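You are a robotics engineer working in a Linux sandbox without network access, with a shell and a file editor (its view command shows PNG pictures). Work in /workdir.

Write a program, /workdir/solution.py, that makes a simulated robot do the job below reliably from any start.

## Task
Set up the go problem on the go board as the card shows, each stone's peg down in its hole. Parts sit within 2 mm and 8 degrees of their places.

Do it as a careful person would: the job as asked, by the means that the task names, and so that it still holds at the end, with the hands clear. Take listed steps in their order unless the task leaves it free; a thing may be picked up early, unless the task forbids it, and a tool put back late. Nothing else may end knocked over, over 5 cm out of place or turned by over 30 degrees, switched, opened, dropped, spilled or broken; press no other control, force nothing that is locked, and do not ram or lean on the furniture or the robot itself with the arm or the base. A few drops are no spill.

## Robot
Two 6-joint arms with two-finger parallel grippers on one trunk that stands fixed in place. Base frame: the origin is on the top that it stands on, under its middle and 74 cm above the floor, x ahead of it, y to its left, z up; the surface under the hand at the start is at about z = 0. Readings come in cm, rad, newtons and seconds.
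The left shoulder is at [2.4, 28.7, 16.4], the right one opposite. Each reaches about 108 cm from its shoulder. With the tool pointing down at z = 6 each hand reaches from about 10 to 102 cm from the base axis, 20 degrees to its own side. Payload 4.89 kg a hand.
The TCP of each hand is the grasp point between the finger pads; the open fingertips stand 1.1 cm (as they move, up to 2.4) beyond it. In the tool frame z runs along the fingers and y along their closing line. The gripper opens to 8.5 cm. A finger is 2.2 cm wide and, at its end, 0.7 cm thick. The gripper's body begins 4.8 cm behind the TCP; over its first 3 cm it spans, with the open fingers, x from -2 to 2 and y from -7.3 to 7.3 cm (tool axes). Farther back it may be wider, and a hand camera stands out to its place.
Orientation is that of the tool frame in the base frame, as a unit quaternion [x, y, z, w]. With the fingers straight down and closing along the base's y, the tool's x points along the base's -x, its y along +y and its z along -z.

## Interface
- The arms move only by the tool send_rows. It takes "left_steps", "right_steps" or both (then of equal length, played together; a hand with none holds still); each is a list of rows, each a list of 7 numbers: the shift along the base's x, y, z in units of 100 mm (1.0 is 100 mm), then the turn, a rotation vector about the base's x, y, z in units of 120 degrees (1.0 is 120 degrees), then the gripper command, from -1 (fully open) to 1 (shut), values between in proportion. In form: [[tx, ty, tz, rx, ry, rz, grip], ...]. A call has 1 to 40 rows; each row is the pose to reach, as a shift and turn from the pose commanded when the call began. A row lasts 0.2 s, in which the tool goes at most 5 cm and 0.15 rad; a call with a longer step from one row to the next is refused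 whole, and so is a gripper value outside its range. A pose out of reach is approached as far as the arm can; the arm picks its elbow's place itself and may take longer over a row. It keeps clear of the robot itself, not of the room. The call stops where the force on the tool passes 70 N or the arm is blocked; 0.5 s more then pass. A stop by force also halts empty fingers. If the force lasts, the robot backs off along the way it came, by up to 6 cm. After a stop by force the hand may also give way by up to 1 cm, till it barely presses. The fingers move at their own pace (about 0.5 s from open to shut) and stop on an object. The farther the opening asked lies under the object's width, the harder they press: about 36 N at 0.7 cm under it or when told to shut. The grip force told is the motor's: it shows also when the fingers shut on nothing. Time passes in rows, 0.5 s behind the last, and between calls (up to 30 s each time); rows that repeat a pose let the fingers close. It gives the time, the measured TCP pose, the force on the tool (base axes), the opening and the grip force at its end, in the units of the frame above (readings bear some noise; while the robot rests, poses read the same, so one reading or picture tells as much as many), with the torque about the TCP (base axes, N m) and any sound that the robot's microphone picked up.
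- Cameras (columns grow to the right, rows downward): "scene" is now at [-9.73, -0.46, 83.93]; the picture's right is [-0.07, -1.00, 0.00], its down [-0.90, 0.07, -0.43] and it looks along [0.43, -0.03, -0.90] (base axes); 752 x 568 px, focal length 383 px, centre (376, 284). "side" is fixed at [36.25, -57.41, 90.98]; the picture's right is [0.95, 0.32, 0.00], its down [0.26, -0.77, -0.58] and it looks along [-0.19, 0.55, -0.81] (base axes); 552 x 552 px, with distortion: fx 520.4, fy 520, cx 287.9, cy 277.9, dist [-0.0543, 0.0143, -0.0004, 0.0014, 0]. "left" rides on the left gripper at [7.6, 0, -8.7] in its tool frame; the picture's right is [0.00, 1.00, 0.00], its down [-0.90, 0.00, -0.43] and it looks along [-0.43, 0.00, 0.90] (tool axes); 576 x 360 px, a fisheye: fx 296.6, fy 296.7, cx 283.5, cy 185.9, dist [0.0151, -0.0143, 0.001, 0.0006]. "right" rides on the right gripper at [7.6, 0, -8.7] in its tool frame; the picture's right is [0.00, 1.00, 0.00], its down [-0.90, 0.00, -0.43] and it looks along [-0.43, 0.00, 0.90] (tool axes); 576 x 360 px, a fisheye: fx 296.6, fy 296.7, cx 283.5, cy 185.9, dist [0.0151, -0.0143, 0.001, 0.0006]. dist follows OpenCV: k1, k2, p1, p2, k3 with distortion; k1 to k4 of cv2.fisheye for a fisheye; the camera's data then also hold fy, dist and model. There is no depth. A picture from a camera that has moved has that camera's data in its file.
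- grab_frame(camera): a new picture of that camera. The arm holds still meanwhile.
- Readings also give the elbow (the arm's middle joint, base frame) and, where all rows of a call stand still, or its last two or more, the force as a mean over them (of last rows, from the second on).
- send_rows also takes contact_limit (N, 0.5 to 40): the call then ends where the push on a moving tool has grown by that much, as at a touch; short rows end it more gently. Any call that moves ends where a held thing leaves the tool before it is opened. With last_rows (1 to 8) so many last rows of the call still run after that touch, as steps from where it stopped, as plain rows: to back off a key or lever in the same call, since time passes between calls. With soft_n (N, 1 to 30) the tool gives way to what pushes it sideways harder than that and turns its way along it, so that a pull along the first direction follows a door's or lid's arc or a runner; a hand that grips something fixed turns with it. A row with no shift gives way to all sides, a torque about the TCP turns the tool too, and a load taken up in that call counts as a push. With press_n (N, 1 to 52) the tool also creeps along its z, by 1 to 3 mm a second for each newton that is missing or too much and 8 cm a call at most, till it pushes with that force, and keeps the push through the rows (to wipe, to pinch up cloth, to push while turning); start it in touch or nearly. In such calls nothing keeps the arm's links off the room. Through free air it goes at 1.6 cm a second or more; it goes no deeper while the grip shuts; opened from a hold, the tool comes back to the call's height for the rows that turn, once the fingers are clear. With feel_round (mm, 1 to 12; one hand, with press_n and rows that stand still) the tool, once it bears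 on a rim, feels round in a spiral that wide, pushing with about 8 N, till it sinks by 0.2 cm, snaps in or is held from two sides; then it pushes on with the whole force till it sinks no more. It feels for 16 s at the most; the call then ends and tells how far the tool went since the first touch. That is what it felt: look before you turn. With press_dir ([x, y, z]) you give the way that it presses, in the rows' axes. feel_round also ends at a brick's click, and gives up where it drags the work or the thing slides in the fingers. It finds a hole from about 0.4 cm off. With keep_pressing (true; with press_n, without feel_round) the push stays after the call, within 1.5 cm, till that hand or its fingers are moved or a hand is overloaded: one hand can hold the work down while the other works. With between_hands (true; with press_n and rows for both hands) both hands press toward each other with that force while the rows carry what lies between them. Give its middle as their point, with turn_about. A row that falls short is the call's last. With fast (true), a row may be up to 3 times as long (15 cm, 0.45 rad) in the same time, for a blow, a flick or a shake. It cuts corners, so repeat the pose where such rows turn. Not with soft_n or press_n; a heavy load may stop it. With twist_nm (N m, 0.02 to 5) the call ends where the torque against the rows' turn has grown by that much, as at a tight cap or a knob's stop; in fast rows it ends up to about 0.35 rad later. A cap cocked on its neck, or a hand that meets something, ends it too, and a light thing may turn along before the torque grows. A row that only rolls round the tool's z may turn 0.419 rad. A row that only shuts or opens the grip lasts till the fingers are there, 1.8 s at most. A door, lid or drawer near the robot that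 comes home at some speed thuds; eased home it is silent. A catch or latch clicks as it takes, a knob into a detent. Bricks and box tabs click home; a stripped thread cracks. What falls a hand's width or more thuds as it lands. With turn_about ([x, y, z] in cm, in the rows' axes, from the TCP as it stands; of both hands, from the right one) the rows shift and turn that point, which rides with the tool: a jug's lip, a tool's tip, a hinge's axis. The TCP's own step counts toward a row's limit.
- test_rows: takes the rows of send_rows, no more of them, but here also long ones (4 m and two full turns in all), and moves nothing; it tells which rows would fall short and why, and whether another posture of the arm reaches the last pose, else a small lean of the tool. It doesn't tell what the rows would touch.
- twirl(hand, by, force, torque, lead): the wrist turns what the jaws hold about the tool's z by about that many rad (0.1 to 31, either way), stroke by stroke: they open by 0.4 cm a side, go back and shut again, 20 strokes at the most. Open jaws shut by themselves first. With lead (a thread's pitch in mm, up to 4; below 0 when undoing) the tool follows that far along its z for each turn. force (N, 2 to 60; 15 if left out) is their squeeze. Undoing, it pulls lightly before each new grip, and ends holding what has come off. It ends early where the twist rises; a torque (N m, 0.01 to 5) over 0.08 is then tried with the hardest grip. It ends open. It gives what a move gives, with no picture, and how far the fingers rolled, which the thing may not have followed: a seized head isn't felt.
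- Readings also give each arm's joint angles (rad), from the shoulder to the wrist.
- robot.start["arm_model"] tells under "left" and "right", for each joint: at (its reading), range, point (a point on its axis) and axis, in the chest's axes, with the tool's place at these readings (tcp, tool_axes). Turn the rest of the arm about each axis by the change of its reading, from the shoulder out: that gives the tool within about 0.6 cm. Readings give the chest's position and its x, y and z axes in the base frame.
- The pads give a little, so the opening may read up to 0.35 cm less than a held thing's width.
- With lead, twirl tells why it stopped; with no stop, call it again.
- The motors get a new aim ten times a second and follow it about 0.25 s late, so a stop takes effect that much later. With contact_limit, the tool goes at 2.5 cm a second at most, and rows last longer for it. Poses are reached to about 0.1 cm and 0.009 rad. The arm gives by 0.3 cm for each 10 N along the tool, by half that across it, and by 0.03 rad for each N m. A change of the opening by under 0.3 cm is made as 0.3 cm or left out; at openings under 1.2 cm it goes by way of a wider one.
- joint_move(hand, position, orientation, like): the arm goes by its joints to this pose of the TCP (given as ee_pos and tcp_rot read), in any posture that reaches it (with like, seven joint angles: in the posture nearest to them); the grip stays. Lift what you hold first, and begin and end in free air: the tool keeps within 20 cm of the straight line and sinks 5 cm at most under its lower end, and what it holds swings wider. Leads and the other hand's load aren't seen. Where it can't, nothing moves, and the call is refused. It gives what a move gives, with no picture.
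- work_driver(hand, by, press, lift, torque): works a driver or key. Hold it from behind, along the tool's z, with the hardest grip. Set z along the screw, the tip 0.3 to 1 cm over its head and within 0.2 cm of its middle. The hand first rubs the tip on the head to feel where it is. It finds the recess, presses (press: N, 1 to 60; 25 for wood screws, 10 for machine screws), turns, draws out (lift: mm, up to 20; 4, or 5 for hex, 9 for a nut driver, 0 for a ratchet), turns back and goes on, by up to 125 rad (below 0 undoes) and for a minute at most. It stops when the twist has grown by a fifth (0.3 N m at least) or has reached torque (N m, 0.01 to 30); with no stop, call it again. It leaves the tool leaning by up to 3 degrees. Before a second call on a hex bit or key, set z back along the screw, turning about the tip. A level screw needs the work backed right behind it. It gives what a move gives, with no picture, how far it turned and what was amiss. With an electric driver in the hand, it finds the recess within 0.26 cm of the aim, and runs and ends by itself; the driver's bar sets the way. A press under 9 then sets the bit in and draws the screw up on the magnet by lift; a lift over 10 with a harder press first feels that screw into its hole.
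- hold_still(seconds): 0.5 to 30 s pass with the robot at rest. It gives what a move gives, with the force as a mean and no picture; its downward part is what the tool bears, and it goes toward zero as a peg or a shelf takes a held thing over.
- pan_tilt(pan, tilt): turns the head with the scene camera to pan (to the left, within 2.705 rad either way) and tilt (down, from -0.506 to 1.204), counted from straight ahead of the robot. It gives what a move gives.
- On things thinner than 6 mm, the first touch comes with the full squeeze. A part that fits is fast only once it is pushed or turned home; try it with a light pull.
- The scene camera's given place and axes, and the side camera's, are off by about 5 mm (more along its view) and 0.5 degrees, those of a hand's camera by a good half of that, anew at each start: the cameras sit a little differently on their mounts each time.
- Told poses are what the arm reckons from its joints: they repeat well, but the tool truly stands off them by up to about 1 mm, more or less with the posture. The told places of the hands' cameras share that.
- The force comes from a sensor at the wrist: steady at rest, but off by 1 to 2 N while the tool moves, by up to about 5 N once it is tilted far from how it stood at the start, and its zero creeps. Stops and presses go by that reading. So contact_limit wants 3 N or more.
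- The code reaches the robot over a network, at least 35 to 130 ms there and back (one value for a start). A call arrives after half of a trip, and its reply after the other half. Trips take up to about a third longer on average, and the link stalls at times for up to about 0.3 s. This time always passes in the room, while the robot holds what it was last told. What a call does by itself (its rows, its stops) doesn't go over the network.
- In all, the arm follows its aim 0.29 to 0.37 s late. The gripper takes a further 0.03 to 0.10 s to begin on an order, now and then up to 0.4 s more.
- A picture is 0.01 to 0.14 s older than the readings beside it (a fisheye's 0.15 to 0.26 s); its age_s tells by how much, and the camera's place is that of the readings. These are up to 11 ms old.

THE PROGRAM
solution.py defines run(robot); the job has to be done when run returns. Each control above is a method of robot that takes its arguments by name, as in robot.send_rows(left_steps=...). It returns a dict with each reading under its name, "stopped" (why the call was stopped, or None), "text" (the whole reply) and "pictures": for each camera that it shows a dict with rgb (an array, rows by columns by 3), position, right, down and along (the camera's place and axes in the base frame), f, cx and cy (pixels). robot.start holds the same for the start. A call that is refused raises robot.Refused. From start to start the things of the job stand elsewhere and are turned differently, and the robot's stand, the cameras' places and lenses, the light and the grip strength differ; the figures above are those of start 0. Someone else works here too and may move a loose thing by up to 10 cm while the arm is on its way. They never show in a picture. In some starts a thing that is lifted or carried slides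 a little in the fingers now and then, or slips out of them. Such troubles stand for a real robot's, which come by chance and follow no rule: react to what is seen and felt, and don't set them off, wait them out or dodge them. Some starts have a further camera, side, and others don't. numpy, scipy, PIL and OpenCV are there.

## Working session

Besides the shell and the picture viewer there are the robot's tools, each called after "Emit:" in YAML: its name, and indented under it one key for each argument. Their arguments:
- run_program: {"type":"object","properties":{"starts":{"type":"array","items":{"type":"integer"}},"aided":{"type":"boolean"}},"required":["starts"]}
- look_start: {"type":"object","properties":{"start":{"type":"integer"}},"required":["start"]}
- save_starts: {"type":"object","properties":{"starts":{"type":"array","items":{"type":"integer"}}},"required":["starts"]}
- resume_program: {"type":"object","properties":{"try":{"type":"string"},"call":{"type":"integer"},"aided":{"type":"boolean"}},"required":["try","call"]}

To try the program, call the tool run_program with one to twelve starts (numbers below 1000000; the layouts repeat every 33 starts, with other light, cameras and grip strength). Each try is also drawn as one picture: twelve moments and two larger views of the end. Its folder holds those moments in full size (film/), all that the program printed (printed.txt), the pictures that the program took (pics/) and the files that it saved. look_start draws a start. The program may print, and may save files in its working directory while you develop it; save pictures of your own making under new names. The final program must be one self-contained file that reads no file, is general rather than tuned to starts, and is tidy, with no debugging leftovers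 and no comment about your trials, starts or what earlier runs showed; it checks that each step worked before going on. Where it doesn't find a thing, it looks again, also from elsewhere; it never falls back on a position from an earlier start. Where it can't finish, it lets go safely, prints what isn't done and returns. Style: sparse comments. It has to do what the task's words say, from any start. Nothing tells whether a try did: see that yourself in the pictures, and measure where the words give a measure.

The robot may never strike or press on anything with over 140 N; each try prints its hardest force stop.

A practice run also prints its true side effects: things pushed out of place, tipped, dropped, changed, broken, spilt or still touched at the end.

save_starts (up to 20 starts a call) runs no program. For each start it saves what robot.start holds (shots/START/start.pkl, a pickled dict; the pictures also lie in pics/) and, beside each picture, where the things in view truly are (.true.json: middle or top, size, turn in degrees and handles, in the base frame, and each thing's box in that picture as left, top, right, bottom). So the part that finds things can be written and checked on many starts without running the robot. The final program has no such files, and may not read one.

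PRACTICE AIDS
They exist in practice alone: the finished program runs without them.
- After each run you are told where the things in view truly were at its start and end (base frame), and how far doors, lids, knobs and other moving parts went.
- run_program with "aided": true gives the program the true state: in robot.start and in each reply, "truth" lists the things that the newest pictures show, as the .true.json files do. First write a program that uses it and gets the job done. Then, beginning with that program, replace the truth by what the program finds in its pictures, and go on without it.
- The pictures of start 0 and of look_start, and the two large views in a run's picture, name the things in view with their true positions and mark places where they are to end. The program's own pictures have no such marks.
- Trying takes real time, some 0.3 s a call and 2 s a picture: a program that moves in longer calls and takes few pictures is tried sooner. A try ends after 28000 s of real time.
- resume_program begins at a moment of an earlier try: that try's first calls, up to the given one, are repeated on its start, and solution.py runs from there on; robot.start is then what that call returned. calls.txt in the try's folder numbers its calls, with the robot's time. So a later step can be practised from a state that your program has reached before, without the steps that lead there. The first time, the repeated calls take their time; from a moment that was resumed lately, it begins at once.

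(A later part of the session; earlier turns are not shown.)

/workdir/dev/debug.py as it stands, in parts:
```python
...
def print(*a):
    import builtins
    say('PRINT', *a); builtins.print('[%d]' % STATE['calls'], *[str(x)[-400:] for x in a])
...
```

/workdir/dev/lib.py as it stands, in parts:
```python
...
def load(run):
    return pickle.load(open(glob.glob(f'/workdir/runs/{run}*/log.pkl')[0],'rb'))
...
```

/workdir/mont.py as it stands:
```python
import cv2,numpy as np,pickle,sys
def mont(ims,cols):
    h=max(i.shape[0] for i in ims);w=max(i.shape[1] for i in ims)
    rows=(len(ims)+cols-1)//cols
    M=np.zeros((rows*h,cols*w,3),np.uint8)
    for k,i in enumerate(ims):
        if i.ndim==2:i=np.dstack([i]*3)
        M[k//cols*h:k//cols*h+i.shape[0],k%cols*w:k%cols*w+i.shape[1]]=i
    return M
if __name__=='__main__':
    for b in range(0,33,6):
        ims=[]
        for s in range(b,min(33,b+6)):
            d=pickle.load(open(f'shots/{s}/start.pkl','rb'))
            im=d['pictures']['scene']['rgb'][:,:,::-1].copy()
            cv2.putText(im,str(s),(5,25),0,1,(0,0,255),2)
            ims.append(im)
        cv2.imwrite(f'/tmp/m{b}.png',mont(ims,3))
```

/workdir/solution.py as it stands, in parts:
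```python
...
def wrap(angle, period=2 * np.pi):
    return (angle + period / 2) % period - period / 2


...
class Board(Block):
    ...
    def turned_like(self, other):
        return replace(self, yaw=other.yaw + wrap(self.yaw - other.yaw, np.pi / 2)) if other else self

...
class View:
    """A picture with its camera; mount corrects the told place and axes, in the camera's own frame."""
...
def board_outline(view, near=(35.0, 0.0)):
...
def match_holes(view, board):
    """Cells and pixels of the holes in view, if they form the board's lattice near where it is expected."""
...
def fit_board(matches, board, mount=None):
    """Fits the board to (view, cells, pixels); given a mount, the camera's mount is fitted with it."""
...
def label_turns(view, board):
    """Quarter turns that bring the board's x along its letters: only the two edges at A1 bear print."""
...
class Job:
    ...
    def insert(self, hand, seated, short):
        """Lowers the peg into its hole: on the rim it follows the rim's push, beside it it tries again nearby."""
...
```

```bash
cd /workdir && sed -n 1000,1380p solution.py
```

```text
        try:
            return 'short' not in self.robot.test_rows(**hand.steps(rows))['text']
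        except self.robot.Refused:
            return False

    def try_move(self, hand, goal, hang=0.0):
        """Moves the hand there if there is a way."""
        rows = self.route(hand, goal, hang)
        stopped = rows is not None and hand.follow(rows)
        if stopped:
            raise Failure(stopped)
        return rows is not None

    def move(self, hand, goal, hang=0.0):
        if not self.try_move(hand, goal, hang):
            raise Failure(f'there is no way for the {hand.name} hand')

    @staticmethod
    def parking(hand, swing=PARKING_SWINGS[0]):
        """A high, folded pose with the arm swung outward by so much."""
        model = hand.model
        yaw = model.side * swing
        at = model.base + 36 * heading(yaw) + model.offset * heading(yaw - model.side * np.pi / 2)
        return Pose(np.array([at[0], at[1], 44.0]), yaw)

    def park(self, hand, goal=None):
        goal = goal or self.parking(hand)
        if np.linalg.norm(hand.pose.at - goal.at) > 1 and not self.try_move(hand, goal):
            self.move(hand.other, self.parking(hand.other))
            self.move(hand, goal)


class Grip(NamedTuple):
    """Where a held stone is in the tool frame, how far it leans beyond the hand's pitch, and whether it sits askew."""
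    offset: np.ndarray
    lean: float
    askew: bool = False

    @property
    def hold(self):
        """The share of the head's rim that lies between the pads."""
        rim = self.offset - np.linspace(-0.32, 0.32, 9)[:, None] * [np.sin(self.lean), 0, np.cos(self.lean)]
        return np.mean((np.abs(rim[:, 0]) < FINGER_HALF_WIDTH - 0.12) & (rim[:, 2] < fingertip(WIDTH) - 0.04))

    def short(self, pitch, height):
        """How far above its resting height the stone is when the fingertips near the ground."""
        droop = -((finger_points(WIDTH) - self.offset) @ tool_axes(0.0, pitch)[2]).min()
        return max(0.0, droop + 0.1 - height)

    def pose(self, at, yaw, pitch):
        return Pose(at - tool_axes(yaw, pitch) @ self.offset, yaw, pitch)

    def rows(self, at, yaws, pitch):
        pitches = np.full_like(yaws, pitch)
        return np.column_stack([at - tool_axes(yaws, pitches) @ self.offset, yaws, pitches])


class Contact(NamedTuple):
    """A way to take or to leave a stone; on leaving it, the hand stops by short before the stone rests."""
    cost: float
    stone: Stone
    yaw: float
    pitch: float
    opening: float
    short: float = 0.0


class Plan(NamedTuple):
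    cost: float
    hand: Hand
    idle: Pose
    grip: Grip
    take: Contact
    leave: Contact


def cornered(cell, taken):
    """Whether stones stand next to the cell both in its row and in its column."""
    return all(any((cell[0] + k * dx, cell[1] + k * dy) in taken for k in (-1, 1)) for dx, dy in ((1, 0), (0, 1)))


def best_cells(open_cells, taken):
    """The cells to fill next so that the fewest are cornered when their turn comes."""
    def stuck(first):
        rest = set(open_cells) - {first}
        while free := {cell for cell in rest if not cornered(cell, rest | taken | {first})}:
            rest -= free
        return len(rest) + cornered(first, taken)

    counts = {cell: stuck(cell) for cell in open_cells}
    return [cell for cell, count in counts.items() if count == min(counts.values())]


class Planner:
    """Chooses the grip and the poses for one hand to move a stone into a hole, or a step nearer to standing upright."""
    YAWS = np.arange(0, 360, 7.5) * DEG
    PITCH_RANGE = (-46 * DEG, 63 * DEG)

    def __init__(self, rig, hand, idle):
        self.rig, self.table, self.hand, self.idle = rig, rig.table, hand, idle
        self.wrist_turn = hand.model.posture(hand.pose.as_row()[None], WIDTH).wrist_turn[0]
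        self.known = {}

    def arm_room(self, rows):
        low_and_high = np.vstack([rows, rows + [0, 0, HOVER, 0, 0]])
        return self.rig.body_gap(self.hand, low_and_high, WIDTH + 1, self.idle).reshape(2, -1).min(axis=0)

    def arm_costs(self, at, yaws, pitch):
        """How awkward each yaw is for the arm; infinite where it cannot go."""
        key = (at.tobytes(), yaws.tobytes(), round(pitch, 3))
            rows = Grip(np.array([0, 0, fingertip(WIDTH)]), 0.0).rows(at, yaws, pitch)
            room, turned = self.arm_room(rows), self.hand.model.posture(rows, WIDTH).wrist_turn - self.wrist_turn
            self.known[key] = np.where(room > 0, 0.06 * np.abs(turned) + 0.6 * np.maximum(1.5 - room, 0), np.inf)

    def contact(self, grip, stone, yaws, pitch, costs, limit, short=0.0):
        """The best of the yaws for coming straight down on the stone's place, if it costs less than the limit."""
        costs = costs + self.arm_costs(stone.at, yaws, pitch)
        if costs.min() >= limit:
            return None
        rows, costs = grip.rows(stone.at + short * UP, yaws[costs < limit], pitch), costs[costs < limit]
        best = None
        for opening, penalty in ((AJAR, 0.0), (WIDTH + 0.6, 0.5)):
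            room = self.rig.room_beside(rows, opening, stone)
            total = np.where(room > 0.12, costs + penalty + 4 * np.maximum(0.6 - room, 0) + 0.2 * (1.5 - room), np.inf)
            k = total.argmin()
            if total[k] < limit and self.arm_room(rows[k:k + 1])[0] > 0:
                limit, best = total[k], Contact(total[k], stone, rows[k, 3], pitch, opening, short)
            if limit < costs.min() + 0.5:
                break
        return best

    def into_hole(self, grip, stone, cost, limit, cell):
        pitch = -grip.lean
        short = grip.short(pitch, -HEAD_BOTTOM)
        seated = Stone(stone.colour, self.table.seat(cell), floor=self.table.board.top, measured=True, cell=cell)
        if grip.askew or short > MOST_SHORT or not self.table.is_free(seated.at, seated.floor, stone):
            return None
        yaws = self.YAWS + self.table.board.yaw
        return self.contact(grip, seated, yaws, pitch, cost + 0.6 * abs(pitch) + 2 * short, limit, short)

    def onto_mat(self, grip, stone, cost, limit, spot, lean):
        pitch, tilt = wrap(lean - grip.lean), abs(lean)
        short = grip.short(pitch, rest_height(tilt))
        if short > MOST_SHORT or not self.PITCH_RANGE[0] < pitch < self.PITCH_RANGE[1]:
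            return None
        left = Stone(stone.colour, spot + rest_height(tilt) * UP, tilt)
        regrasp = np.minimum(self.arm_costs(left.at, self.YAWS + np.pi * (lean < 0), 42 * DEG), 2.0)
        return self.contact(grip, left, self.YAWS, pitch, cost + regrasp + 0.6 * abs(pitch) + 2 * short, limit, short)

    def free_spots(self, stone):
        """Two open places on the mat, within easy reach."""
        grid = level_grid(np.array([32, 28 * self.hand.model.side, 0]), 24, 2).reshape(-1, 3)
        grid = grid[(grid[:, 0] > 15) & (grid[:, 0] < 49) & (np.abs(grid[:, 1]) < 45)]
        reach = np.linalg.norm((grid - self.hand.model.base)[:, :2], axis=1)
        score = (self.table.distance(grid, (stone,), 9) + 0.3 * np.minimum(self.table.card.distance(grid), 22)
                 - 0.6 * np.maximum(36 - reach, 0) - 0.04 * np.linalg.norm(grid - stone.at, axis=1))
        first = grid[score.argmax()]
        return [first, grid[np.where(np.linalg.norm(grid - first, axis=1) > 10, score, -np.inf).argmax()]]

    def destinations(self, stone, cells, spares):
        """(cost, planning method, its arguments) for each place to leave the stone, the most useful first."""
        if not stone.measured:
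            return [(0.0, self.onto_mat, (spot, stone.tilt)) for spot in self.free_spots(stone)]
        found = [(0.0, self.into_hole, (cell,)) for cell in cells] + [(1.6, self.into_hole, (cell,)) for cell in spares]
        for spot in self.free_spots(stone):
            for cost, tilt in ((3.0, LEANING), (4.5, LYING), (6.0, INVERTED)):
                no_gain = tilt >= stone.tilt
                if not no_gain or np.linalg.norm(spot - stone.at) > 5:
                    found += [(cost + 2.5 * no_gain, self.onto_mat, (spot, sign * tilt)) for sign in (1, -1)]
        return sorted(found, key=lambda destination: destination[0])

    @staticmethod
    def leave(grip, stone, destinations, limit=np.inf):
        best = None
        for cost, method, arguments in destinations:
            contact = cost < limit and method(grip, stone, cost, limit, *arguments)
            if contact:
                limit, best = contact.cost, contact
        return best

    def grips(self, stone):
        """(cost, grip, pitch, yaws, the yaws' own costs) for each way to close on the stone's rim."""
        sides = [(stone.tilt, self.YAWS + self.table.board.yaw, np.zeros(1))]
        if stone.rolls:
            sides = [(sign * stone.tilt, stone.yaw + flip, np.array(slants) * DEG)
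                     for sign, flip in ((1, 0), (-1, np.pi)) for slants in ([0], [-10, 10, -20, 20, -32, 32])]
        for (lean, yaws, slants), pitch, x, depth in itertools.product(
                sides, np.arange(-42, 57, 7) * DEG, (0, -0.3, 0.3, -0.55, 0.55, -0.75, 0.75), (0.25, 0.08, 0.45)):
            grip = Grip(np.array([x, 0, fingertip(WIDTH) - depth]), wrap(lean - pitch), slants.any())
            if grip.hold > 0.5 and not grip.short(pitch, stone.at[2] - stone.floor):
                yield 0.6 * abs(pitch) + 0.9 * abs(x) + 2 * (1 - grip.hold), grip, pitch, yaws + slants, 6 * slants ** 2

    def plan(self, stone, cells, spares, extra, limit):
        """The cheapest plan under the limit; approaches that were already made to this stone cost more."""
        destinations = self.destinations(stone, cells, spares)
        least = 0.2 + stone.measured * {UPRIGHT: 0.0, LEANING: 0.0, LYING: 3.0, INVERTED: 4.5}[stone.tilt]
        best = None
        for cost, grip, pitch, yaws, penalties in sorted(self.grips(stone), key=lambda option: option[0]):
            if extra + cost + least >= limit:
                break
            repeats = sum((np.abs(wrap(yaws - yaw)) < 25 * DEG) + 0.5 * (swing == self.idle.yaw)
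                          for name, swing, yaw in stone.tried if name == self.hand.name)
            costs = extra + cost + penalties + repeats
            take = self.contact(grip, stone, yaws, pitch, costs, limit - max(least, 3 * grip.askew))
            leave = take and self.leave(grip, stone, destinations, limit - take.cost - 0.1)
            if leave:
                limit = take.cost + leave.cost
                best = Plan(limit, self.hand, self.idle, grip, take, leave)
        return best


def plan_move(rig, stone, cells, spares, hands):
    """The best plan with either hand, the other arm swung out of the way as needed."""
    best = None
    for (rank, hand), swing in itertools.product(enumerate(hands), PARKING_SWINGS):
        extra = 0.9 * rank + 0.4 * (swing != PARKING_SWINGS[0])
        planner = Planner(rig, hand, rig.parking(hand.other, swing))
        best = planner.plan(stone, cells, spares, extra, best.cost if best else 30.0) or best
    return best


def spare_cells(table, stone, problem):
    """Holes with room all round, those between the arms first."""
    cells = [cell for cell in itertools.product(range(LINES), repeat=2) if cell != stone.cell
             and all(np.abs(np.subtract(cell, other)).max() > 1 for other in problem)
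             and table.distance(table.seat(cell), (stone, table.board)) > 4]
    return sorted(cells, key=lambda cell: np.linalg.norm(table.seat(cell)[:2] - (32, 0)))[:2]


class Lookout:
    """Takes the pictures and keeps the table up to date."""

    def __init__(self, rig):
        self.rig, self.table = rig, rig.table

    def view(self, hand=None):
        name = hand.name if hand else 'scene'
        view = View(self.rig.robot.grab_frame(camera=name)['pictures'][name], hand.mount if hand else np.zeros(6))
        for each in self.rig.hands:
            row = each.pose.as_row()[None]
            for points in (finger_points(each.opening), linkage_points(each.opening)):
                for side in np.split(in_world(row, points)[0], 2):
                    view.hide_hull(side)
            view.hide(each.model.posture(row, each.opening).hand[0])
        view.clear_of_hand = view.visible.copy()
        view.hide(np.vstack([MAST_SPHERES[:12] + [0, 0, 0, 1.2], *(each.spheres() for each in self.rig.hands)]))
        if hand and hand.grip:
            view.hide([(*hand.pose.at + hand.pose.axes @ hand.grip.offset, 1.5)])
        return view

    def try_aim(self, hand, point, distance, earlier=(), slant=0.0):
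        """Brings the camera to see the point from so far, unhidden, and from another side than before."""
        bearing = 24 * DEG if distance < 25 else 12 * DEG
        sight = Grip(CAMERA_IN_TOOL + distance * leaning(np.pi, bearing), 0.0)
        rows = np.vstack([sight.rows(point, Planner.YAWS[::2], pitch) for pitch in np.arange(-30, 61, 15) * DEG])
        eyes = in_world(rows, CAMERA_IN_TOOL[None])[:, 0]
        rays = unit(eyes - point)
        wrist = hand.model.posture(np.vstack([rows, hand.pose.as_row()]), hand.opening).wrist_turn
        costs = (0.1 * np.abs(wrist[:-1] - wrist[-1]) + 0.2 * np.abs(rows[:, 4])
                 + 1.5 * np.abs(np.arccos(rays[:, 2]) - slant) + self.table.in_shelter(point - 0.8 * UP, eyes))
        for view in earlier:
            costs += 3 * np.maximum(40 * DEG - np.arccos(np.clip(rays @ unit(view.at - point), -1, 1)), 0)
        usable = (self.rig.body_gap(hand, rows, hand.opening) > 0.5) & (self.rig.finger_gap(rows, hand.opening) > 1.5)
        ranked = rows[usable][np.argsort(costs[usable])]
        return any(self.rig.try_move(hand, Pose(row[:3], *row[3:])) for row in ranked[:8])

    def aim(self, hand, point, *how):
        if not self.try_aim(hand, point, *how):
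            raise Failure(f'the {hand.name} camera cannot see {np.round(point[:2])}')

    def look(self, hand):
        view = self.view(hand)
        view.hide_hull(self.table.card.face_points, 0.6)
        self.note_board(view)
        self.note_things(view)
        return view

    def note_board(self, view):
        """Refits the board and tells which holes show empty."""
        match = match_holes(view, self.table.board)
        if match and len(match[0]) >= 12:
            board, _, misfit = fit_board([(view, *match)], self.table.board)
            if misfit < 0.5 and board_fills(view, board):
                view.empty_cells = {tuple(cell) for cell in match[0].astype(int).tolist()}
                self.table.set_board(board)
                for stone in self.table.stones:
                    if stone.cell in view.empty_cells:
                        stone.doubt()

    def note_things(self, view):
        table = self.table
        for rack in find_racks(view):
            table.racks = [rack] + [old for old in table.racks if np.linalg.norm(old.at - rack.at) > 12]
        spotted = spot_stones(view, table)
        for stone in list(table.stones):
            ray = unit(view.at - stone.at)
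            apart = [np.linalg.norm(np.cross(new.at - stone.at, ray)) for new in spotted]
            if min(apart, default=9) < 1.4:
                new = spotted.pop(int(np.argmin(apart)))
                stone.sightings += 1
                if not stone.measured and new.clarity > stone.clarity:
                    stone.colour, stone.at, stone.floor, stone.clarity = new.colour, new.at, new.floor, new.clarity
            elif (not stone.cell and ray[2] > 0.75 and not table.in_shelter(stone.at - 0.3 * UP, view.at)
                  and stone_contrast(view, stone.at)[0] < 0.3):
                table.stones.remove(stone)
        for new in spotted:
            if all(np.linalg.norm((new.at - stone.at)[:2]) > 1.7 for stone in table.stones):
                table.stones.append(new)

    def overview(self):
        """Finds board and card from the head, turning it if they do not show."""
        for hand in sorted(self.rig.hands, key=lambda hand: -hand.pose.at[1] * hand.model.side):
            self.rig.park(hand)
        for head in (None, (0.0, 1.1), (0.3, 1.0), (-0.3, 1.0), (0.0, 0.8)):
            if head:
                self.rig.robot.pan_tilt(pan=head[0], tilt=head[1])
            view = self.view()
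            board, card = board_outline(view), self.table.card or card_outline(view)
            if board and card:
                self.table.card = card
                self.table.set_board(board.turned_like(self.table.board))
                return
        raise Failure('the board or the card is not in sight')

    def find_board(self, hand):
        """Looks down on the whole board and places it by its holes and its lettering."""
        views = []
        for _ in range(4):
            self.aim(hand, self.table.board.at, 38, views)
            views.append(self.view(hand))
            rough = (board_outline(views[-1]) or self.table.board).turned_like(self.table.board)
            match = match_holes(views[-1], rough)
            if match:
                board = fit_board([(views[-1], *match)], rough)[0]
                quarters = label_turns(views[-1], board)
                if quarters is not None and board_fills(views[-1], board):
                    self.table.set_board(replace(board, yaw=wrap(board.yaw + quarters * np.pi / 2)))
                    return views[-1], match
        raise Failure('the board is not where it was')

    def calibrate(self, hand):
        """Fits the camera's mount to views of the board's holes from several sides."""
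        view, match = self.find_board(hand)
        matches = [(view, *match)]
        for yaw, pitch in ((-100, 0), (0, 25), (80, 0), (-50, -15), (40, 15), (130, 15), (-140, 20)):
            if self.rig.try_move(hand, Pose(self.table.board.at + 11 * UP, hand.model.side * yaw * DEG, pitch * DEG)):
                view = self.view(hand)
                match = match_holes(view, self.table.board)
                matches += [(view, *match)] if match else []
            if len(matches) == 4:
                board, mount, misfit = fit_board(matches, self.table.board, hand.mount)
                if misfit > 0.35:
                    break
                hand.mount, hand.calibrated = mount, True
                self.table.set_board(board)
                return
        raise Failure(f'the views of the {hand.name} camera do not agree')

    def read_card(self, hand):
        """The problem's stones by cell, once two views agree and between them show every cell."""
        readings = []
        for column, distance, pitch in ((4, 38, -38), (2, 34, -30), (6, 34, -30), (4, 46, -45), (4, 42, -15)):
            sight = Grip(CAMERA_IN_TOOL + distance * leaning(np.pi, 15 * DEG), 0.0)
            card = self.table.card
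            if not self.rig.try_move(hand, sight.pose(card.diagram(column, 4.5), card.yaw, pitch * DEG)):
                continue
            view = self.view(hand)
            outline = card_outline(view)
            card = outline and fit_diagram(view, outline)
            if not card:
                continue
            self.table.card, new = card, read_diagram(view, card)
            for old in readings:
                if old | new == new | old and len(old | new) == LINES ** 2:
                    return {cell: colour for cell, colour in (old | new).items() if colour}
            readings.append(new)
        raise Failure('the card cannot be read')

    def measure(self, hand, stone):
```

```bash
cd /workdir && sed -n 1380,1743p solution.py
```

```text
    def measure(self, hand, stone):
        """Looks at a stone from several sides until it is plain how it rests; gives its patches, or None."""
        views = []
        for count in range(1, 6):
            if not self.try_aim(hand, stone.at, 17.5, views, 24 * DEG):
                break
            views.append(self.look(hand))
            if stone not in self.table.stones:
                raise Failure('the stone is no longer there')
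            patches = [Patch(view, stone, self.table.blocks) for view in views]
            if count == 1:
                continue
            fits = [fit for fit in fit_stone(patches, stone) if self.table.can_rest(fit[1])]
            (score, best), (second, _) = fits[:2]
            margin = (0.2, 0.13, 0.1, 0.08 if stone.failures < 2 else 0.0)[count - 2]
            if score > 0.22 and 1 - second / score > margin and (count > 2 or not best.rolls):
                whiteness = np.nansum([stone_contrast(view, best.at)[1] for view in views])
                stone.colour = 'white' if whiteness > 0 else 'black' if whiteness < 0 else stone.colour
                stone.tilt, stone.yaw, stone.measured = best.tilt, best.yaw, True
                stone.cell = self.table.cell_of(best)
                stone.at = self.table.seat(stone.cell) if stone.cell else best.at
                return patches
        return None


class Job:
    SURVEYS = ([(14, 12), (21, 33), (25, 51), (39, 28)],
               [(30, 22), (12, 26), (42, 46), (17, 58), (52, 30), (5, 14)],
               [(20, 18), (33, 38), (18, 44), (34, 60), (56, 50), (46, 18)])
    PECKS = [(0, 0), (0.25, 0), (-0.25, 0), (0, 0.25), (0, -0.25), (0.5, 0), (-0.5, 0), (0.75, 0), (-0.75, 0), (0, 0)]

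    def __init__(self, robot):
        self.table = Table()
        self.rig = Rig(robot, self.table)
        self.lookout = Lookout(self.rig)
        self.problem = self.plan = None
        self.surveys = 0

    @property
    def done(self):
        return {stone.cell for stone in self.table.stones if self.problem.get(stone.cell) == stone.colour}

    @property
    def open_cells(self):
        return sorted(set(self.problem) - self.done)

    @property
    def loose(self):
        return [stone for stone in self.table.stones if self.problem.get(stone.cell) != stone.colour]

    @property
    def working_hand(self):
        return min(self.rig.hands, key=lambda hand: (not hand.grip, hand.pose.at[2]))

    def hands_for(self, point):
        return sorted(self.rig.hands, key=lambda hand: np.linalg.norm(hand.model.base - point))

    def take_over(self, hand, idle=None):
        """Gets the other arm out of this one's way."""
        self.rig.park(hand.other, idle)

    def prepare(self):
        for hand in self.rig.hands:
            hand.line(hand.pose.shifted(max(42 - hand.pose.at[2], 0) * UP), settle=0)
        for attempt in range(4):
            try:
                self.lookout.overview()
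                for hand in self.rig.hands[::-1 if attempt % 2 else 1]:
                    self.take_over(hand)
                    self.problem = self.problem or self.lookout.read_card(hand)
                    if not hand.calibrated:
                        self.lookout.calibrate(hand)
                        self.sweep(hand, self.SURVEYS[0])
                return
            except Failure as failure:
                print(f'Looking again: {failure}.')
        raise Failure('the board and the card could not be made out')

    def sweep(self, hand, places):
        self.take_over(hand)
        for x, y in places:
            with contextlib.suppress(Failure):
                self.lookout.aim(hand, np.array([x, y * hand.model.side, 0.0]), 33)
                self.lookout.look(hand)

    def look_over_board(self):
        hand = self.working_hand
        self.take_over(hand)
        try:
            view, _ = self.lookout.find_board(hand)
        except Failure:
            self.lookout.overview()
            view, _ = self.lookout.find_board(hand)
        view.hide_hull(self.table.card.face_points, 0.6)
        self.lookout.note_board(view)
        self.lookout.note_things(view)
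        return view

    def search(self):
        """Looks over the table again, from other places each time, until a wanted stone turns up."""
        self.surveys += 1
        self.look_over_board()
        for hand in sorted(self.rig.hands, key=lambda hand: hand.pose.at[2]):
            if not self.missing():
                return
            self.sweep(hand, self.SURVEYS[self.surveys % len(self.SURVEYS)])

    def missing(self):
        wanted = [self.problem[cell] for cell in self.open_cells]
        return any(wanted.count(colour) > sum(stone.colour == colour and stone.failures < 6 for stone in self.loose)
                   for colour in wanted)

    def cells_for(self, stone):
        cells = [cell for cell in best_cells(self.open_cells, self.done) if self.problem[cell] == stone.colour]
        return cells[:2]

    def next_stone(self):
        """Strays on the board first, then the stones that have given least trouble."""
        working = self.working_hand
        wanted = {self.problem[cell] for cell in self.open_cells}

        def rank(stone):
            stray = self.table.board.covers(stone.at) and (stone.cell is None or stone.cell in self.problem)
            urgency = 0 if stray else 3 if self.cells_for(stone) else 9
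            return (urgency + stone.failures + 1.5 * (stone.sightings < 2)
                    + 0.5 * (self.hands_for(stone.at)[0] is not working)
                    - 0.01 * np.linalg.norm(working.model.base - stone.at))

        stones = [stone for stone in self.loose if stone.colour in wanted or self.table.board.covers(stone.at)]
        return min((stone for stone in stones if stone.failures < 6), key=rank, default=None)

    def measure(self, stone, hands):
        """Has the stone measured by the first hand that can see it well."""
        stone.doubt()
        for hand in hands:
            self.take_over(hand)
            hand.set_opening(AJAR)
            patches = self.lookout.measure(hand, stone)
            if patches:
                return patches
        return None

    def approach(self, stone, hands):
        """Brings a hand over the stone by the best plan that the arm proves able to follow; gives that plan."""
        cells, spares = self.cells_for(stone), spare_cells(self.table, stone, self.problem)
        for _ in range(8):
            plan = plan_move(self.rig, stone, cells, spares, hands)
            if not plan:
                break
            hand, grasp = plan.hand, plan.grip.pose(stone.at, plan.take.yaw, plan.take.pitch)
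            stone.tried += ((hand.name, plan.idle.yaw, plan.take.yaw),)
            self.take_over(hand, plan.idle)
            hand.set_opening(plan.take.opening)
            over = grasp.shifted(HOVER * UP)
            if self.rig.try_move(hand, over) and self.rig.in_reach(hand, sample_path([over, grasp], 1.5)):
                return plan
        return None

    def handle(self, stone):
        hands = self.hands_for(stone.at)[::-1 if stone.failures % 3 == 2 else 1]
        patches = self.measure(stone, hands)
        if stone not in self.loose:
            return
        if not patches and not stone.failures:
            raise Failure('it is not plain how the stone lies')
        self.plan = patches and self.approach(stone, hands)
        if not self.plan:
            # A stone is about as wide every way, so the deepest grip takes it to the open mat however it lies.
            stone.measured, stone.tilt, stone.clarity, stone.failures = False, INVERTED, np.inf, stone.failures + 1
            stone.at = np.array([*stone.at[:2], stone.floor + rest_height(INVERTED)])
            self.plan = self.approach(stone, hands)
        if not self.plan:
            raise Failure('there is no room to take the stone')
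        self.pick(self.plan, patches)
        self.put(self.plan, self.plan.leave, holes=stone.measured)

    def pick(self, plan, patches):
        """Takes the stone under the hand, once a last look shows it still there."""
        hand, (_, stone, yaw, pitch, opening, _) = plan.hand, plan.take
        last = Patch(self.lookout.look(hand), stone, self.table.blocks)
        score, seen = fit_place([last], stone, 0.64)
        moved = stone.measured and (score < 0.1 or np.linalg.norm(seen.at - stone.at) > 0.35)
        if moved or stone not in self.table.stones:
            raise Failure('the stone has moved')
        stone.at = fit_place([*patches, last, last], stone, 0.32)[1].at if stone.measured else stone.at
        grasp = plan.grip.pose(stone.at, yaw, pitch)
        if self.rig.room_beside(grasp.as_row()[None], opening, stone)[0] < 0:
            raise Failure('something is in the way of the fingers')
        hand.line(grasp.shifted(3 * UP), settle=0)
        if hand.lower(grasp, 5) and hand.pose.at[2] > grasp.at[2] + 0.15:
            hand.rise(HOVER)
            raise Failure('the fingers met something')
        hand.set_opening(SQUEEZE)
        if not hand.holds_stone:
            hand.set_opening(opening)
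            hand.rise(HOVER)
            raise Failure('the fingers did not get the stone by its rim')
        self.table.stones.remove(stone)
        hand.grip = plan.grip
        hand.rise(max(self.table.seat((0, 0))[2] + 3.3 - stone.at[2], 3.3))
        self.check_hold(hand)

    def check_hold(self, hand):
        if not hand.holds_stone:
            hand.grip = None
            hand.set_opening(AJAR)
            raise Failure('the stone slipped out')

    def carry(self, hand, pose):
        try:
            self.rig.move(hand, pose, hang=0.8)
        finally:
            self.check_hold(hand)

    def other_place(self, plan, holes):
        """A new place for the stone in the hand, as things stand now."""
        stone, planner = plan.take.stone, Planner(self.rig, plan.hand, plan.idle)
        spares = spare_cells(self.table, stone, self.problem)
        places = planner.destinations(stone, self.cells_for(stone), spares) if holes else []
        places += [(9.0, planner.onto_mat, (spot, lean)) for spot in planner.free_spots(stone)
                   for lean in (UPRIGHT, LEANING, -LEANING, LYING, -LYING, INVERTED)]
        leave = planner.leave(plan.grip, stone, places, 30.0)
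        if leave is None:
            raise Failure('there is no place for the stone')
        return leave

    def put(self, plan, leave, holes):
        """Carries the stone over its place and leaves it there, once a look shows that nothing has changed."""
        hand, grip = plan.hand, plan.grip
        for _ in range(4):
            stone = leave.stone
            over = grip.pose(stone.at + (HOVER - 1) * UP, leave.yaw, leave.pitch)
            self.carry(hand, over)
            view = self.lookout.look(hand)
            if stone.cell and not view.empty_cells:
                self.look_over_board()
                self.carry(hand, over)
            planned, stone.at = stone.at, self.table.seat(stone.cell) if stone.cell else stone.at
            rest = grip.pose(stone.at, leave.yaw, leave.pitch)
            room = self.rig.room_beside(rest.shifted(leave.short * UP).as_row()[None], leave.opening, stone)[0]
            if room > 0 and np.linalg.norm(stone.at - planned) < 0.5 and self.table.is_free(stone.at, stone.floor):
                break
            leave = self.other_place(plan, holes)
        else:
            raise Failure('the place for the stone does not stay free')
        if stone.cell:
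            self.insert(hand, rest, leave.short)
        else:
            hand.line(rest.shifted(2.0 * UP), settle=0)
            hand.lower(rest.shifted(leave.short * UP), 4)
        hand.set_opening(leave.opening)
        hand.grip = None
        stone.sightings, stone.failures = 2, plan.take.stone.failures
        self.table.stones.append(stone)
        hand.rise(HOVER, settle=1)
        if stone.cell:
            self.check_seated(stone, self.lookout.look(hand))

    def insert(self, hand, seated, short):
        """Lowers the peg into its hole: on the rim it follows the rim's push, beside it it tries again nearby."""
        surface = HEAD_BOTTOM - PEG_END
        for along, aside in self.PECKS:
            aim = seated.shifted(turn(seated.yaw) @ (along, aside, 0))
            hand.line(aim.shifted(1.7 * UP))
            free = hand.read('contact_force')
            hand.lower(aim.shifted(short * UP), 5)
            for pushes in range(5):
                self.check_hold(hand)
                height = hand.pose.at[2] - seated.at[2]
                if height < surface - 0.45:
                    return
                if height > 1.6 or pushes == (2 if height > 0.8 else 4):
                    break
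                hand.line(aim.shifted(max(height - 0.25, short) * UP), settle=0)
                aim = aim.shifted(np.clip(0.02 * (hand.read('contact_force') - free), -0.1, 0.1) * [1, 1, 0])
            hand.rise(max(1.5 - height, 0.5))
            if height > 1.6:
                break
            surface = max(surface, height)
        hand.rise(3)
        raise Failure('the peg does not find the hole')

    def check_seated(self, stone, view):
        """Doubts a stone that does not show at its seat in its colour."""
        patch = Patch(view, stone)
        score, seen = fit_place([patch], stone, 0.64)
        whiteness = stone_contrast(view, stone.at)[1] * (1 if stone.colour == 'white' else -1)
        if score < 0.15 or np.linalg.norm(seen.at - stone.at) > 0.015 * patch.range or whiteness < -0.1:
            stone.doubt()

    def inspect(self):
        """Checks the finished board from above, and each stone's height from the side."""
        self.look_over_board()
        hand, views = self.working_hand, []
        for _ in range(2):
            self.lookout.aim(hand, self.table.seat(np.mean(list(self.problem), axis=0)), 26, views, 35 * DEG)
            views.append(self.lookout.look(hand))
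            for stone in self.table.stones:
                if stone.cell and views[-1].shows(stone.at, 1.3):
                    self.check_seated(stone, views[-1])

    def recover(self, stone):
        """Looks round the place of a mishap."""
        hand = self.working_hand
        stone.failures += 1
        if hand.grip:
            with contextlib.suppress(Failure):
                self.check_hold(hand)
        with contextlib.suppress(Failure):
            self.lookout.aim(hand, hand.pose.at * [1, 1, 0], 30)
            self.lookout.look(hand)
        self.look_over_board()

    def work(self):
        self.prepare()
        inspections = 0
        for _ in range(50):
            stone = self.next_stone()
            try:
                if self.working_hand.grip:
                    self.put(self.plan, self.other_place(self.plan, holes=False), holes=False)
                elif self.missing() and self.surveys < 7 and not (stone and self.cells_for(stone)):
                    self.search()
                elif stone and (self.open_cells or stone.failures < 2):
                    try:
                        self.handle(stone)
                    except Failure as failure:
                        print(f'Trying again: {failure}.')
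                        self.recover(stone)
                elif self.open_cells or inspections == 3:
                    return
                else:
                    inspections += 1
                    self.inspect()
                    if not self.open_cells and not self.next_stone():
                        return
            except Failure as failure:
                print(f'Trying again: {failure}.')

    def finish(self):
        for hand in sorted(self.rig.hands, key=lambda hand: hand.pose.at[2]):
            with contextlib.suppress(Failure):
                if hand.grip:
                    hand.lower(hand.pose.shifted((1.5 - hand.pose.at[2]) * UP), 4)
                    hand.set_opening(AJAR)
                    hand.rise(HOVER)
                self.rig.park(hand)
        if self.problem is None:
            print('Not done: the card was not read.')
        elif self.open_cells:
            names = (f'{self.problem[column, row]} on {LETTERS[column]}{row + 1}' for column, row in self.open_cells)
            print(f'Not done: {", ".join(names)}.')
        else:
            print(f'All {len(self.problem)} stones are in their holes.')


def run(robot):
    job = Job(robot)
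    try:
        job.work()
    except Failure as failure:
        print(f'Stopping: {failure}.')
    finally:
        job.finish()
```

```bash
cd /workdir && ls runs | tail -20; cat dev/ends.py; cat dev/lib.py; cat dev/edit.py; cat build.sh
```

```text
017_start114
017_start118
017_start120
017_start122
017_start125
017_start127
017_start129
017_start130
018_start1001
018_start1035
018_start1069
018_start1103
018_start1138
018_start1173
018_start1207
018_start1241
018_start1278
018_start1312
018_start1347
018_start1386
import sys,numpy as np
B={(1,1),(2,1),(4,1),(3,2),(1,3)}; W={(1,5),(2,3),(3,3),(4,2),(6,1)}
for line in sys.stdin:
    if not line.strip(): continue
    n=[float(x) for x in line.split()]; c,y,p=np.array(n[1:3]),n[3],np.reshape(n[4:],(10,2)); best=None
    for d in np.linspace(-.5,.5,11):
        a=np.radians(y+d); q=(p-c)@np.array([[np.cos(a),-np.sin(a)],[np.sin(a),np.cos(a)]])/2.8+4; r=np.round(q)
        e=np.linalg.norm(q-r,axis=1).max()*2.8; cells=[tuple(x) for x in r.astype(int).tolist()]
        best=min(best or (9,),(e,set(cells[:5])==B and set(cells[5:])==W))
    print(int(n[0]),'pattern ok' if best[1] else 'WRONG','worst %.1f mm'%(10*best[0]))
import sys,pickle,glob,time,json,os
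sys.path.insert(0,'/workdir')
for f in sorted(glob.glob('/workdir/dev/p[1-5]*.py')): exec(compile(open(f).read(),f,'exec'))
from mont import mont
np.set_printoptions(precision=2,suppress=True,linewidth=170)
def mkview(l,D,mount=np.zeros(6)):
    v=View(l['pic'],mount)
    class R: start={**D['start'],**l['read']}
    rig=Rig(R,Table())
    for h in rig.hands:
        f=in_world(h.pose.as_row()[None],finger_points(h.opening))[0]
        for part in np.split(f,2): v.hide_hull(part)
        v.hide(h.model.posture(h.pose.as_row()[None],h.opening).hand[0])
    v.clear_of_hand=v.visible.copy()
    for h in rig.hands: v.hide(h.spheres())
    v.hide(MAST_SPHERES[:12])
    return v
def logs():
    for f in sorted(glob.glob('/workdir/runs/009_*/log.pkl')):
        yield f.split('start')[1].split('/')[0],pickle.load(open(f,'rb'))
def truth_table(truth):
    table=Table()
    for t in truth:
        at=np.array([*t['centre'][:2],0.]); yaw=t['yaw']*DEG
        if t['name']=='go board': table.board=Board(at,yaw,BOARD_SIZE)
        if 'card' in t['name']: table.card=Card(at,yaw+np.pi/2,CARD_SIZE)
        if 'rack' in t['name']: table.racks.append(Block(at,yaw,RACK_SIZE))
        if 'go stone' in t['name']: table.stones.append(Stone(t['name'][:5],np.array(t['centre']),t['tilt']*DEG))
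    return table
def bgr(x): return np.clip(x,0,255).astype(np.uint8)[:,:,::-1].copy()
CAL=pickle.load(open('/workdir/dev/cal.pkl','rb'))

def start_table(s):
    d=pickle.load(open(f'/workdir/shots/{s}/start.pkl','rb')); tr={}
    for f in glob.glob(f'/workdir/shots/{s}/pics/*.true.json'):
        j=json.load(open(f)); j=j if isinstance(j,list) else j['things']
        for t in j: tr[t['name'],tuple(t['centre'])]=t
    return d,truth_table(tr.values())
PROBLEM={**dict.fromkeys([(1,5),(2,3),(3,3),(4,2),(6,1)],'white'),**dict.fromkeys([(1,1),(2,1),(4,1),(3,2),(1,3)],'black')}
def load(run):
    return pickle.load(open(glob.glob(f'/workdir/runs/{run}*/log.pkl')[0],'rb'))
def replay(D,k):
    """Lookout, hand and view as they were at picture k"""
    l=D['log'][k]; T=Table()
    bl=l['table']['blocks']
    if bl: T.board=Board(*bl[0]); T.racks=[Block(*b) for b in bl[1:]]
    if l['table']['card']: T.card=Card(*l['table']['card'],CARD_SIZE)
    T.stones=[Stone(**{k:v for k,v in s.items() if k in Stone.__dataclass_fields__}) for s in l['table']['stones']]
    class R:
        start={**D['start'],**l['read']}
        @staticmethod
        def grab_frame(camera): return dict(pictures={camera:l['pic']})
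    rig=Rig(R,T); lo=Lookout(rig); h=next((h for h in rig.hands if h.name==l['cam']),None)
    if h: h.mount=l['mount']; h.grip=l['grip'] and Grip(*l['grip'])
    return lo,h,lo.view(h)
def shown(v):
    im=bgr(v.picture['rgb']); im[v.visible==0]=(im[v.visible==0]*.7+[0,0,60]).astype(np.uint8); return im
def mark(im,v,p,c=(0,0,255),r=8): cv2.circle(im,tuple(int(round(x)) for x in v.project(np.array(p,float))),r,c,1)
def sub(p,a,b):
    p='/workdir/dev/'+p; s=open(p).read(); assert s.count(a)==1,(p,a,s.count(a)); open(p,'w').write(s.replace(a,b))
def between(p,a,z,b):
    p='/workdir/dev/'+p; s=open(p).read(); assert s.count(a)==1,(p,a,s.count(a)); i=s.index(a); j=s.index(z,i) if z else len(s); open(p,'w').write(s[:i]+b+s[j:])
#!/bin/sh
cd /workdir
python3 - "$1" <<'P'
import glob,sys
parts=[open(f).read().strip('\n') for f in sorted(glob.glob('dev/p[1-5]*.py'))]
if sys.argv[1]=='debug': parts.append(open('dev/debug.py').read().strip('\n'))
open('solution.py','w').write('\n\n\n'.join(parts)+'\n')
P
python3 -c "import solution" && wc -l solution.py
```

```bash
cd /workdir/runs/018_start1173 && ls; cat printed.txt; ls pics | grep png | head -60 | tr '\n' ' '; head -c 900 pics/$(ls pics | grep json | sed -n 8p); echo; sed -n 1,60p calls.txt | cut -c1-170
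```

```text
calls.txt
film
film.png
pics
printed.txt
solution.py
Looking again: the views of the left camera do not agree.
Trying again: the stone is no longer there.
Trying again: the stone is no longer there.
Trying again: the stone is no longer there.
Trying again: the stone is no longer there.
Trying again: the stone is no longer there.
All 10 stones are in their holes.
000_left.png 000_right.png 000_scene.png 000_side.png 008_scene.png 011_left.png 015_left.png 018_left.png 022_left.png 025_left.png 029_left.png 032_left.png 036_scene.png 039_right.png 043_right.png 046_right.png 050_right.png 053_right.png 057_right.png 060_right.png 064_right.png 067_right.png 073_left.png 077_left.png 080_left.png 084_left.png 087_left.png 091_left.png 094_left.png 098_left.png 101_left.png 106_left.png 110_left.png 115_left.png 120_left.png 128_left.png 131_left.png 141_left.png 148_right.png 152_right.png 156_right.png 164_right.png 170_right.png 173_right.png 177_right.png 181_right.png 189_right.png 195_right.png 200_left.png 204_left.png 207_left.png 210_left.png 213_left.png 217_left.png 221_left.png 225_left.png 233_left.png 236_left.png 240_left.png 249_left.png {"position": [31.03, -2.41, 37.99], "right": [0.0, 1.0, 0.0041], "down": [0.9824, -0.0007, 0.1867], "along": [0.1867, 0.004, -0.9824], "f": 296.6, "cx": 283.5, "cy": 185.9, "fy": 296.7, "dist": [0.0151, -0.0143, 0.001, 0.0006], "model": "fisheye", "age_s": 0.195}
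1 1.5 s send_rows
2 2.9 s send_rows
3 3.0 s test_rows
4 4.7 s send_rows
5 4.9 s test_rows
6 7.6 s send_rows
7 7.7 s grab_frame
8 8.1 s test_rows
9 12.1 s send_rows
10 12.2 s grab_frame
11 12.6 s test_rows
12 14.8 s send_rows
13 14.9 s grab_frame
14 15.3 s test_rows
15 17.4 s send_rows
16 17.5 s grab_frame
17 17.8 s test_rows
18 20.1 s send_rows
19 20.3 s grab_frame
20 20.5 s test_rows
21 23.4 s send_rows
22 23.6 s grab_frame
23 23.8 s test_rows
24 27.3 s send_rows
25 27.4 s grab_frame
26 27.6 s test_rows
27 30.8 s send_rows
28 30.9 s grab_frame
29 31.1 s test_rows
30 34.9 s send_rows
31 35.0 s grab_frame
32 35.2 s test_rows
33 38.5 s send_rows
34 38.6 s grab_frame
35 38.9 s test_rows
36 41.0 s send_rows
37 41.1 s grab_frame
38 41.4 s test_rows
39 43.9 s send_rows
40 44.0 s grab_frame
41 44.3 s test_rows
42 47.8 s send_rows
43 47.9 s grab_frame
44 48.1 s test_rows
45 51.2 s send_rows
46 51.4 s grab_frame
47 51.6 s test_rows
48 53.8 s send_rows
49 53.9 s grab_frame
50 54.3 s test_rows
51 57.2 s send_rows
52 57.3 s grab_frame
53 57.7 s test_rows
54 59.9 s send_rows
55 60.0 s grab_frame
56 60.4 s test_rows
57 63.4 s send_rows
58 63.5 s grab_frame
59 63.9 s test_rows
60 66.0 s send_rows
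```

```bash
cd /workdir && cat > dev/t1173.py <<'E'
import sys,json,numpy as np
sys.path.insert(0,'/workdir')
from solution import *
from PIL import Image
np.set_printoptions(precision=3,suppress=True,linewidth=170)
def pic(run,n):
    p=json.load(open(f'/workdir/runs/{run}/pics/{n}.json')); p={k:(np.array(v) if isinstance(v,list) else v) for k,v in p.items()}
    p['rgb']=np.array(Image.open(f'/workdir/runs/{run}/pics/{n}.png').convert('RGB')); return p
run='018_start1173'
sc=View(pic(run,'008_scene')); b=board_outline(sc); print(b)
for names in (['018_left','022_left','025_left','029_left','032_left'],['073_left','077_left','080_left','084_left','087_left']):
    ms=[]; bb=b
    for n in names:
        v=View(pic(run,n))
        if not ms:
            rough=(board_outline(v) or bb).turned_like(bb); m=match_holes(v,rough); 
            if m: bb=fit_board([(v,*m)],rough)[0]
        else: m=match_holes(v,bb)
        print(n,v.at,m and len(m[0]), m and fit_board([(v,*m)],bb))
        if m: ms.append((v,*m))
    print(fit_board(ms[:4],bb,np.zeros(6)))
E
python3 dev/t1173.py; cat mont.py
```

```text
Board(at=array([29.121, -2.371,  0.   ]), yaw=0.016127632306842554, size=(27.8, 27.8, 2.8))
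018_left [31.03 -2.41 37.99] 64 (Board(at=array([29.26 , -3.684, -0.167]), yaw=np.float64(0.011520012917814392), size=(27.8, 27.8, 2.8)), array([], dtype=float64), np.float64(0.0648613060925669))
022_left [ 7.11 10.35 28.13] 57 (Board(at=array([29.36 , -3.832, -0.035]), yaw=np.float64(0.011113432262631793), size=(27.8, 27.8, 2.8)), array([], dtype=float64), np.float64(0.08140967452496284))
025_left [30.68  3.72 19.58] 50 (Board(at=array([29.244, -3.937, -0.087]), yaw=np.float64(0.012008898962026676), size=(27.8, 27.8, 2.8)), array([], dtype=float64), np.float64(0.11517929631497736))
029_left [26.11 -3.9  22.1 ] 48 (Board(at=array([29.231, -3.669, -0.122]), yaw=np.float64(0.010868490802846614), size=(27.8, 27.8, 2.8)), array([], dtype=float64), np.float64(0.107889591095784))
032_left [ 27.97 -11.34  19.6 ] 48 (Board(at=array([29.04 , -3.671, -0.097]), yaw=np.float64(0.009749994229542635), size=(27.8, 27.8, 2.8)), array([], dtype=float64), np.float64(0.11734913339103059))
(Board(at=array([29.147, -3.793, -0.003]), yaw=np.float64(0.011621449619745795), size=(27.8, 27.8, 2.8)), array([-0.145, -0.047, -0.138,  0.001,  0.001,  0.   ]), np.float64(0.12116382884033783))
073_left [30.63 -5.33 38.03] 64 (Board(at=array([29.327, -3.861, -0.139]), yaw=np.float64(0.011930392893293004), size=(27.8, 27.8, 2.8)), array([], dtype=float64), np.float64(0.06945018109490775))
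077_left [11.24 14.2  28.14] 61 (Board(at=array([29.323, -3.875, -0.025]), yaw=np.float64(0.010865506967604525), size=(27.8, 27.8, 2.8)), array([], dtype=float64), np.float64(0.08983902809109168))
080_left [30.56  3.57 19.64] 51 (Board(at=array([29.204, -3.945, -0.094]), yaw=np.float64(0.012131878569561537), size=(27.8, 27.8, 2.8)), array([], dtype=float64), np.float64(0.11236079014724965))
084_left [26.06 -3.98 22.08] 48 (Board(at=array([29.251, -3.672, -0.135]), yaw=np.float64(0.010866493520502306), size=(27.8, 27.8, 2.8)), array([], dtype=float64), np.float64(0.12533017193393903))
087_left [ 27.89 -11.35  19.65] 50 (Board(at=array([29.038, -3.654, -0.077]), yaw=np.float64(0.009602214105339447), size=(27.8, 27.8, 2.8)), array([], dtype=float64), np.float64(0.1418948184917781))
(Board(at=array([29.131, -3.789, -0.077]), yaw=np.float64(0.008757796829355211), size=(27.8, 27.8, 2.8)), array([-0.101, -0.049, -0.084,  0.003, -0.   ,  0.003]), np.float64(0.09297708913649672))
import cv2,numpy as np,pickle,sys
def mont(ims,cols):
    h=max(i.shape[0] for i in ims);w=max(i.shape[1] for i in ims)
    rows=(len(ims)+cols-1)//cols
    M=np.zeros((rows*h,cols*w,3),np.uint8)
    for k,i in enumerate(ims):
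        if i.ndim==2:i=np.dstack([i]*3)
        M[k//cols*h:k//cols*h+i.shape[0],k%cols*w:k%cols*w+i.shape[1]]=i
    return M
if __name__=='__main__':
    for b in range(0,33,6):
        ims=[]
        for s in range(b,min(33,b+6)):
            d=pickle.load(open(f'shots/{s}/start.pkl','rb'))
            im=d['pictures']['scene']['rgb'][:,:,::-1].copy()
            cv2.putText(im,str(s),(5,25),0,1,(0,0,255),2)
            ims.append(im)
        cv2.imwrite(f'/tmp/m{b}.png',mont(ims,3))
```

```bash
cd /workdir && cat >> dev/t1173.py <<'E'
print('-----')
import solution
ls=optimize.least_squares
def spy(*a,**k):
    f=ls(*a,**k)
    if len(f.x)>4: print('   status',f.status,'nfev',f.nfev,'cost %.2f'%f.cost,'opt %.3g'%f.optimality)
    return f
optimize.least_squares=spy
for names in (['022_left','025_left','029_left','032_left'],['077_left','080_left','084_left','087_left']):
  for q in range(4):
    ms=[]; bb=b
    for n in names:
        v=View(pic(run,n))
        if not ms:
            rough=(board_outline(v) or bb).turned_like(bb); m=match_holes(v,rough)
            bb=fit_board([(v,*m)],rough)[0]; 
            if q==0: print('quarters',label_turns(v,bb), 'first', label_turns(View(pic(run,'018_left')),bb))
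            if q==0: Q=label_turns(v,bb)
            old=bb; bb=replace(bb,yaw=wrap(bb.yaw+q*np.pi/2))
        else: m=match_holes(v,bb)
        ms.append((v,*m))
    print(q,fit_board(ms,bb,np.zeros(6)))
E
python3 dev/t1173.py | sed -n '/-----/,$p'
```

```text
-----
quarters 3 first 3
   status 2 nfev 10 cost 6.82 opt 4e-05
0 (Board(at=array([29.146, -3.807, -0.057]), yaw=np.float64(0.008708686356481305), size=(27.8, 27.8, 2.8)), array([-0.14 ,  0.001, -0.094,  0.004,  0.001,  0.003]), np.float64(0.10702949702206865))
   status 2 nfev 12 cost 4827.56 opt 0.0122
1 (Board(at=array([29.146, -3.793, -0.099]), yaw=np.float64(1.5848887559058418), size=(27.8, 27.8, 2.8)), array([-0.042, -0.181, -0.047, -0.004, -0.004, -0.006]), np.float64(0.4009791432681027))
   status 2 nfev 13 cost 6301.64 opt 0.000374
2 (Board(at=array([29.136, -3.805, -0.137]), yaw=np.float64(-3.1325143948706735), size=(27.8, 27.8, 2.8)), array([-0.069, -0.25 , -0.005, -0.007, -0.003,  0.001]), np.float64(0.3715174778046446))
   status 2 nfev 11 cost 4810.78 opt 0.000741
3 (Board(at=array([29.139, -3.815, -0.093]), yaw=np.float64(-1.5659273681077261), size=(27.8, 27.8, 2.8)), array([-0.147, -0.146, -0.051, -0.003,  0.001,  0.008]), np.float64(0.31791088997377415))
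quarters 3 first 3
   status 2 nfev 9 cost 6.58 opt 0.000112
0 (Board(at=array([29.127, -3.797, -0.102]), yaw=np.float64(0.007815904698036655), size=(27.8, 27.8, 2.8)), array([-0.106, -0.028, -0.057,  0.005, -0.   ,  0.003]), np.float64(0.10508782658669702))
   status 2 nfev 11 cost 5183.61 opt 0.000554
1 (Board(at=array([29.13 , -3.789, -0.12 ]), yaw=np.float64(1.5803343306580506), size=(27.8, 27.8, 2.8)), array([-0.095, -0.14 , -0.039, -0.001, -0.001, -0.   ]), np.float64(0.27699840778774387))
   status 2 nfev 11 cost 6863.04 opt 0.000116
2 (Board(at=array([29.124, -3.796, -0.133]), yaw=np.float64(-3.1342544836423345), size=(27.8, 27.8, 2.8)), array([-0.118, -0.143, -0.03 , -0.001,  0.   ,  0.003]), np.float64(0.2570821249453843))
   status 2 nfev 11 cost 5170.89 opt 0.000558
3 (Board(at=array([29.124, -3.806, -0.113]), yaw=np.float64(-1.5663605530726659), size=(27.8, 27.8, 2.8)), array([-0.081, -0.112, -0.048,  0.001, -0.001,  0.008]), np.float64(0.25426465609209004))
```

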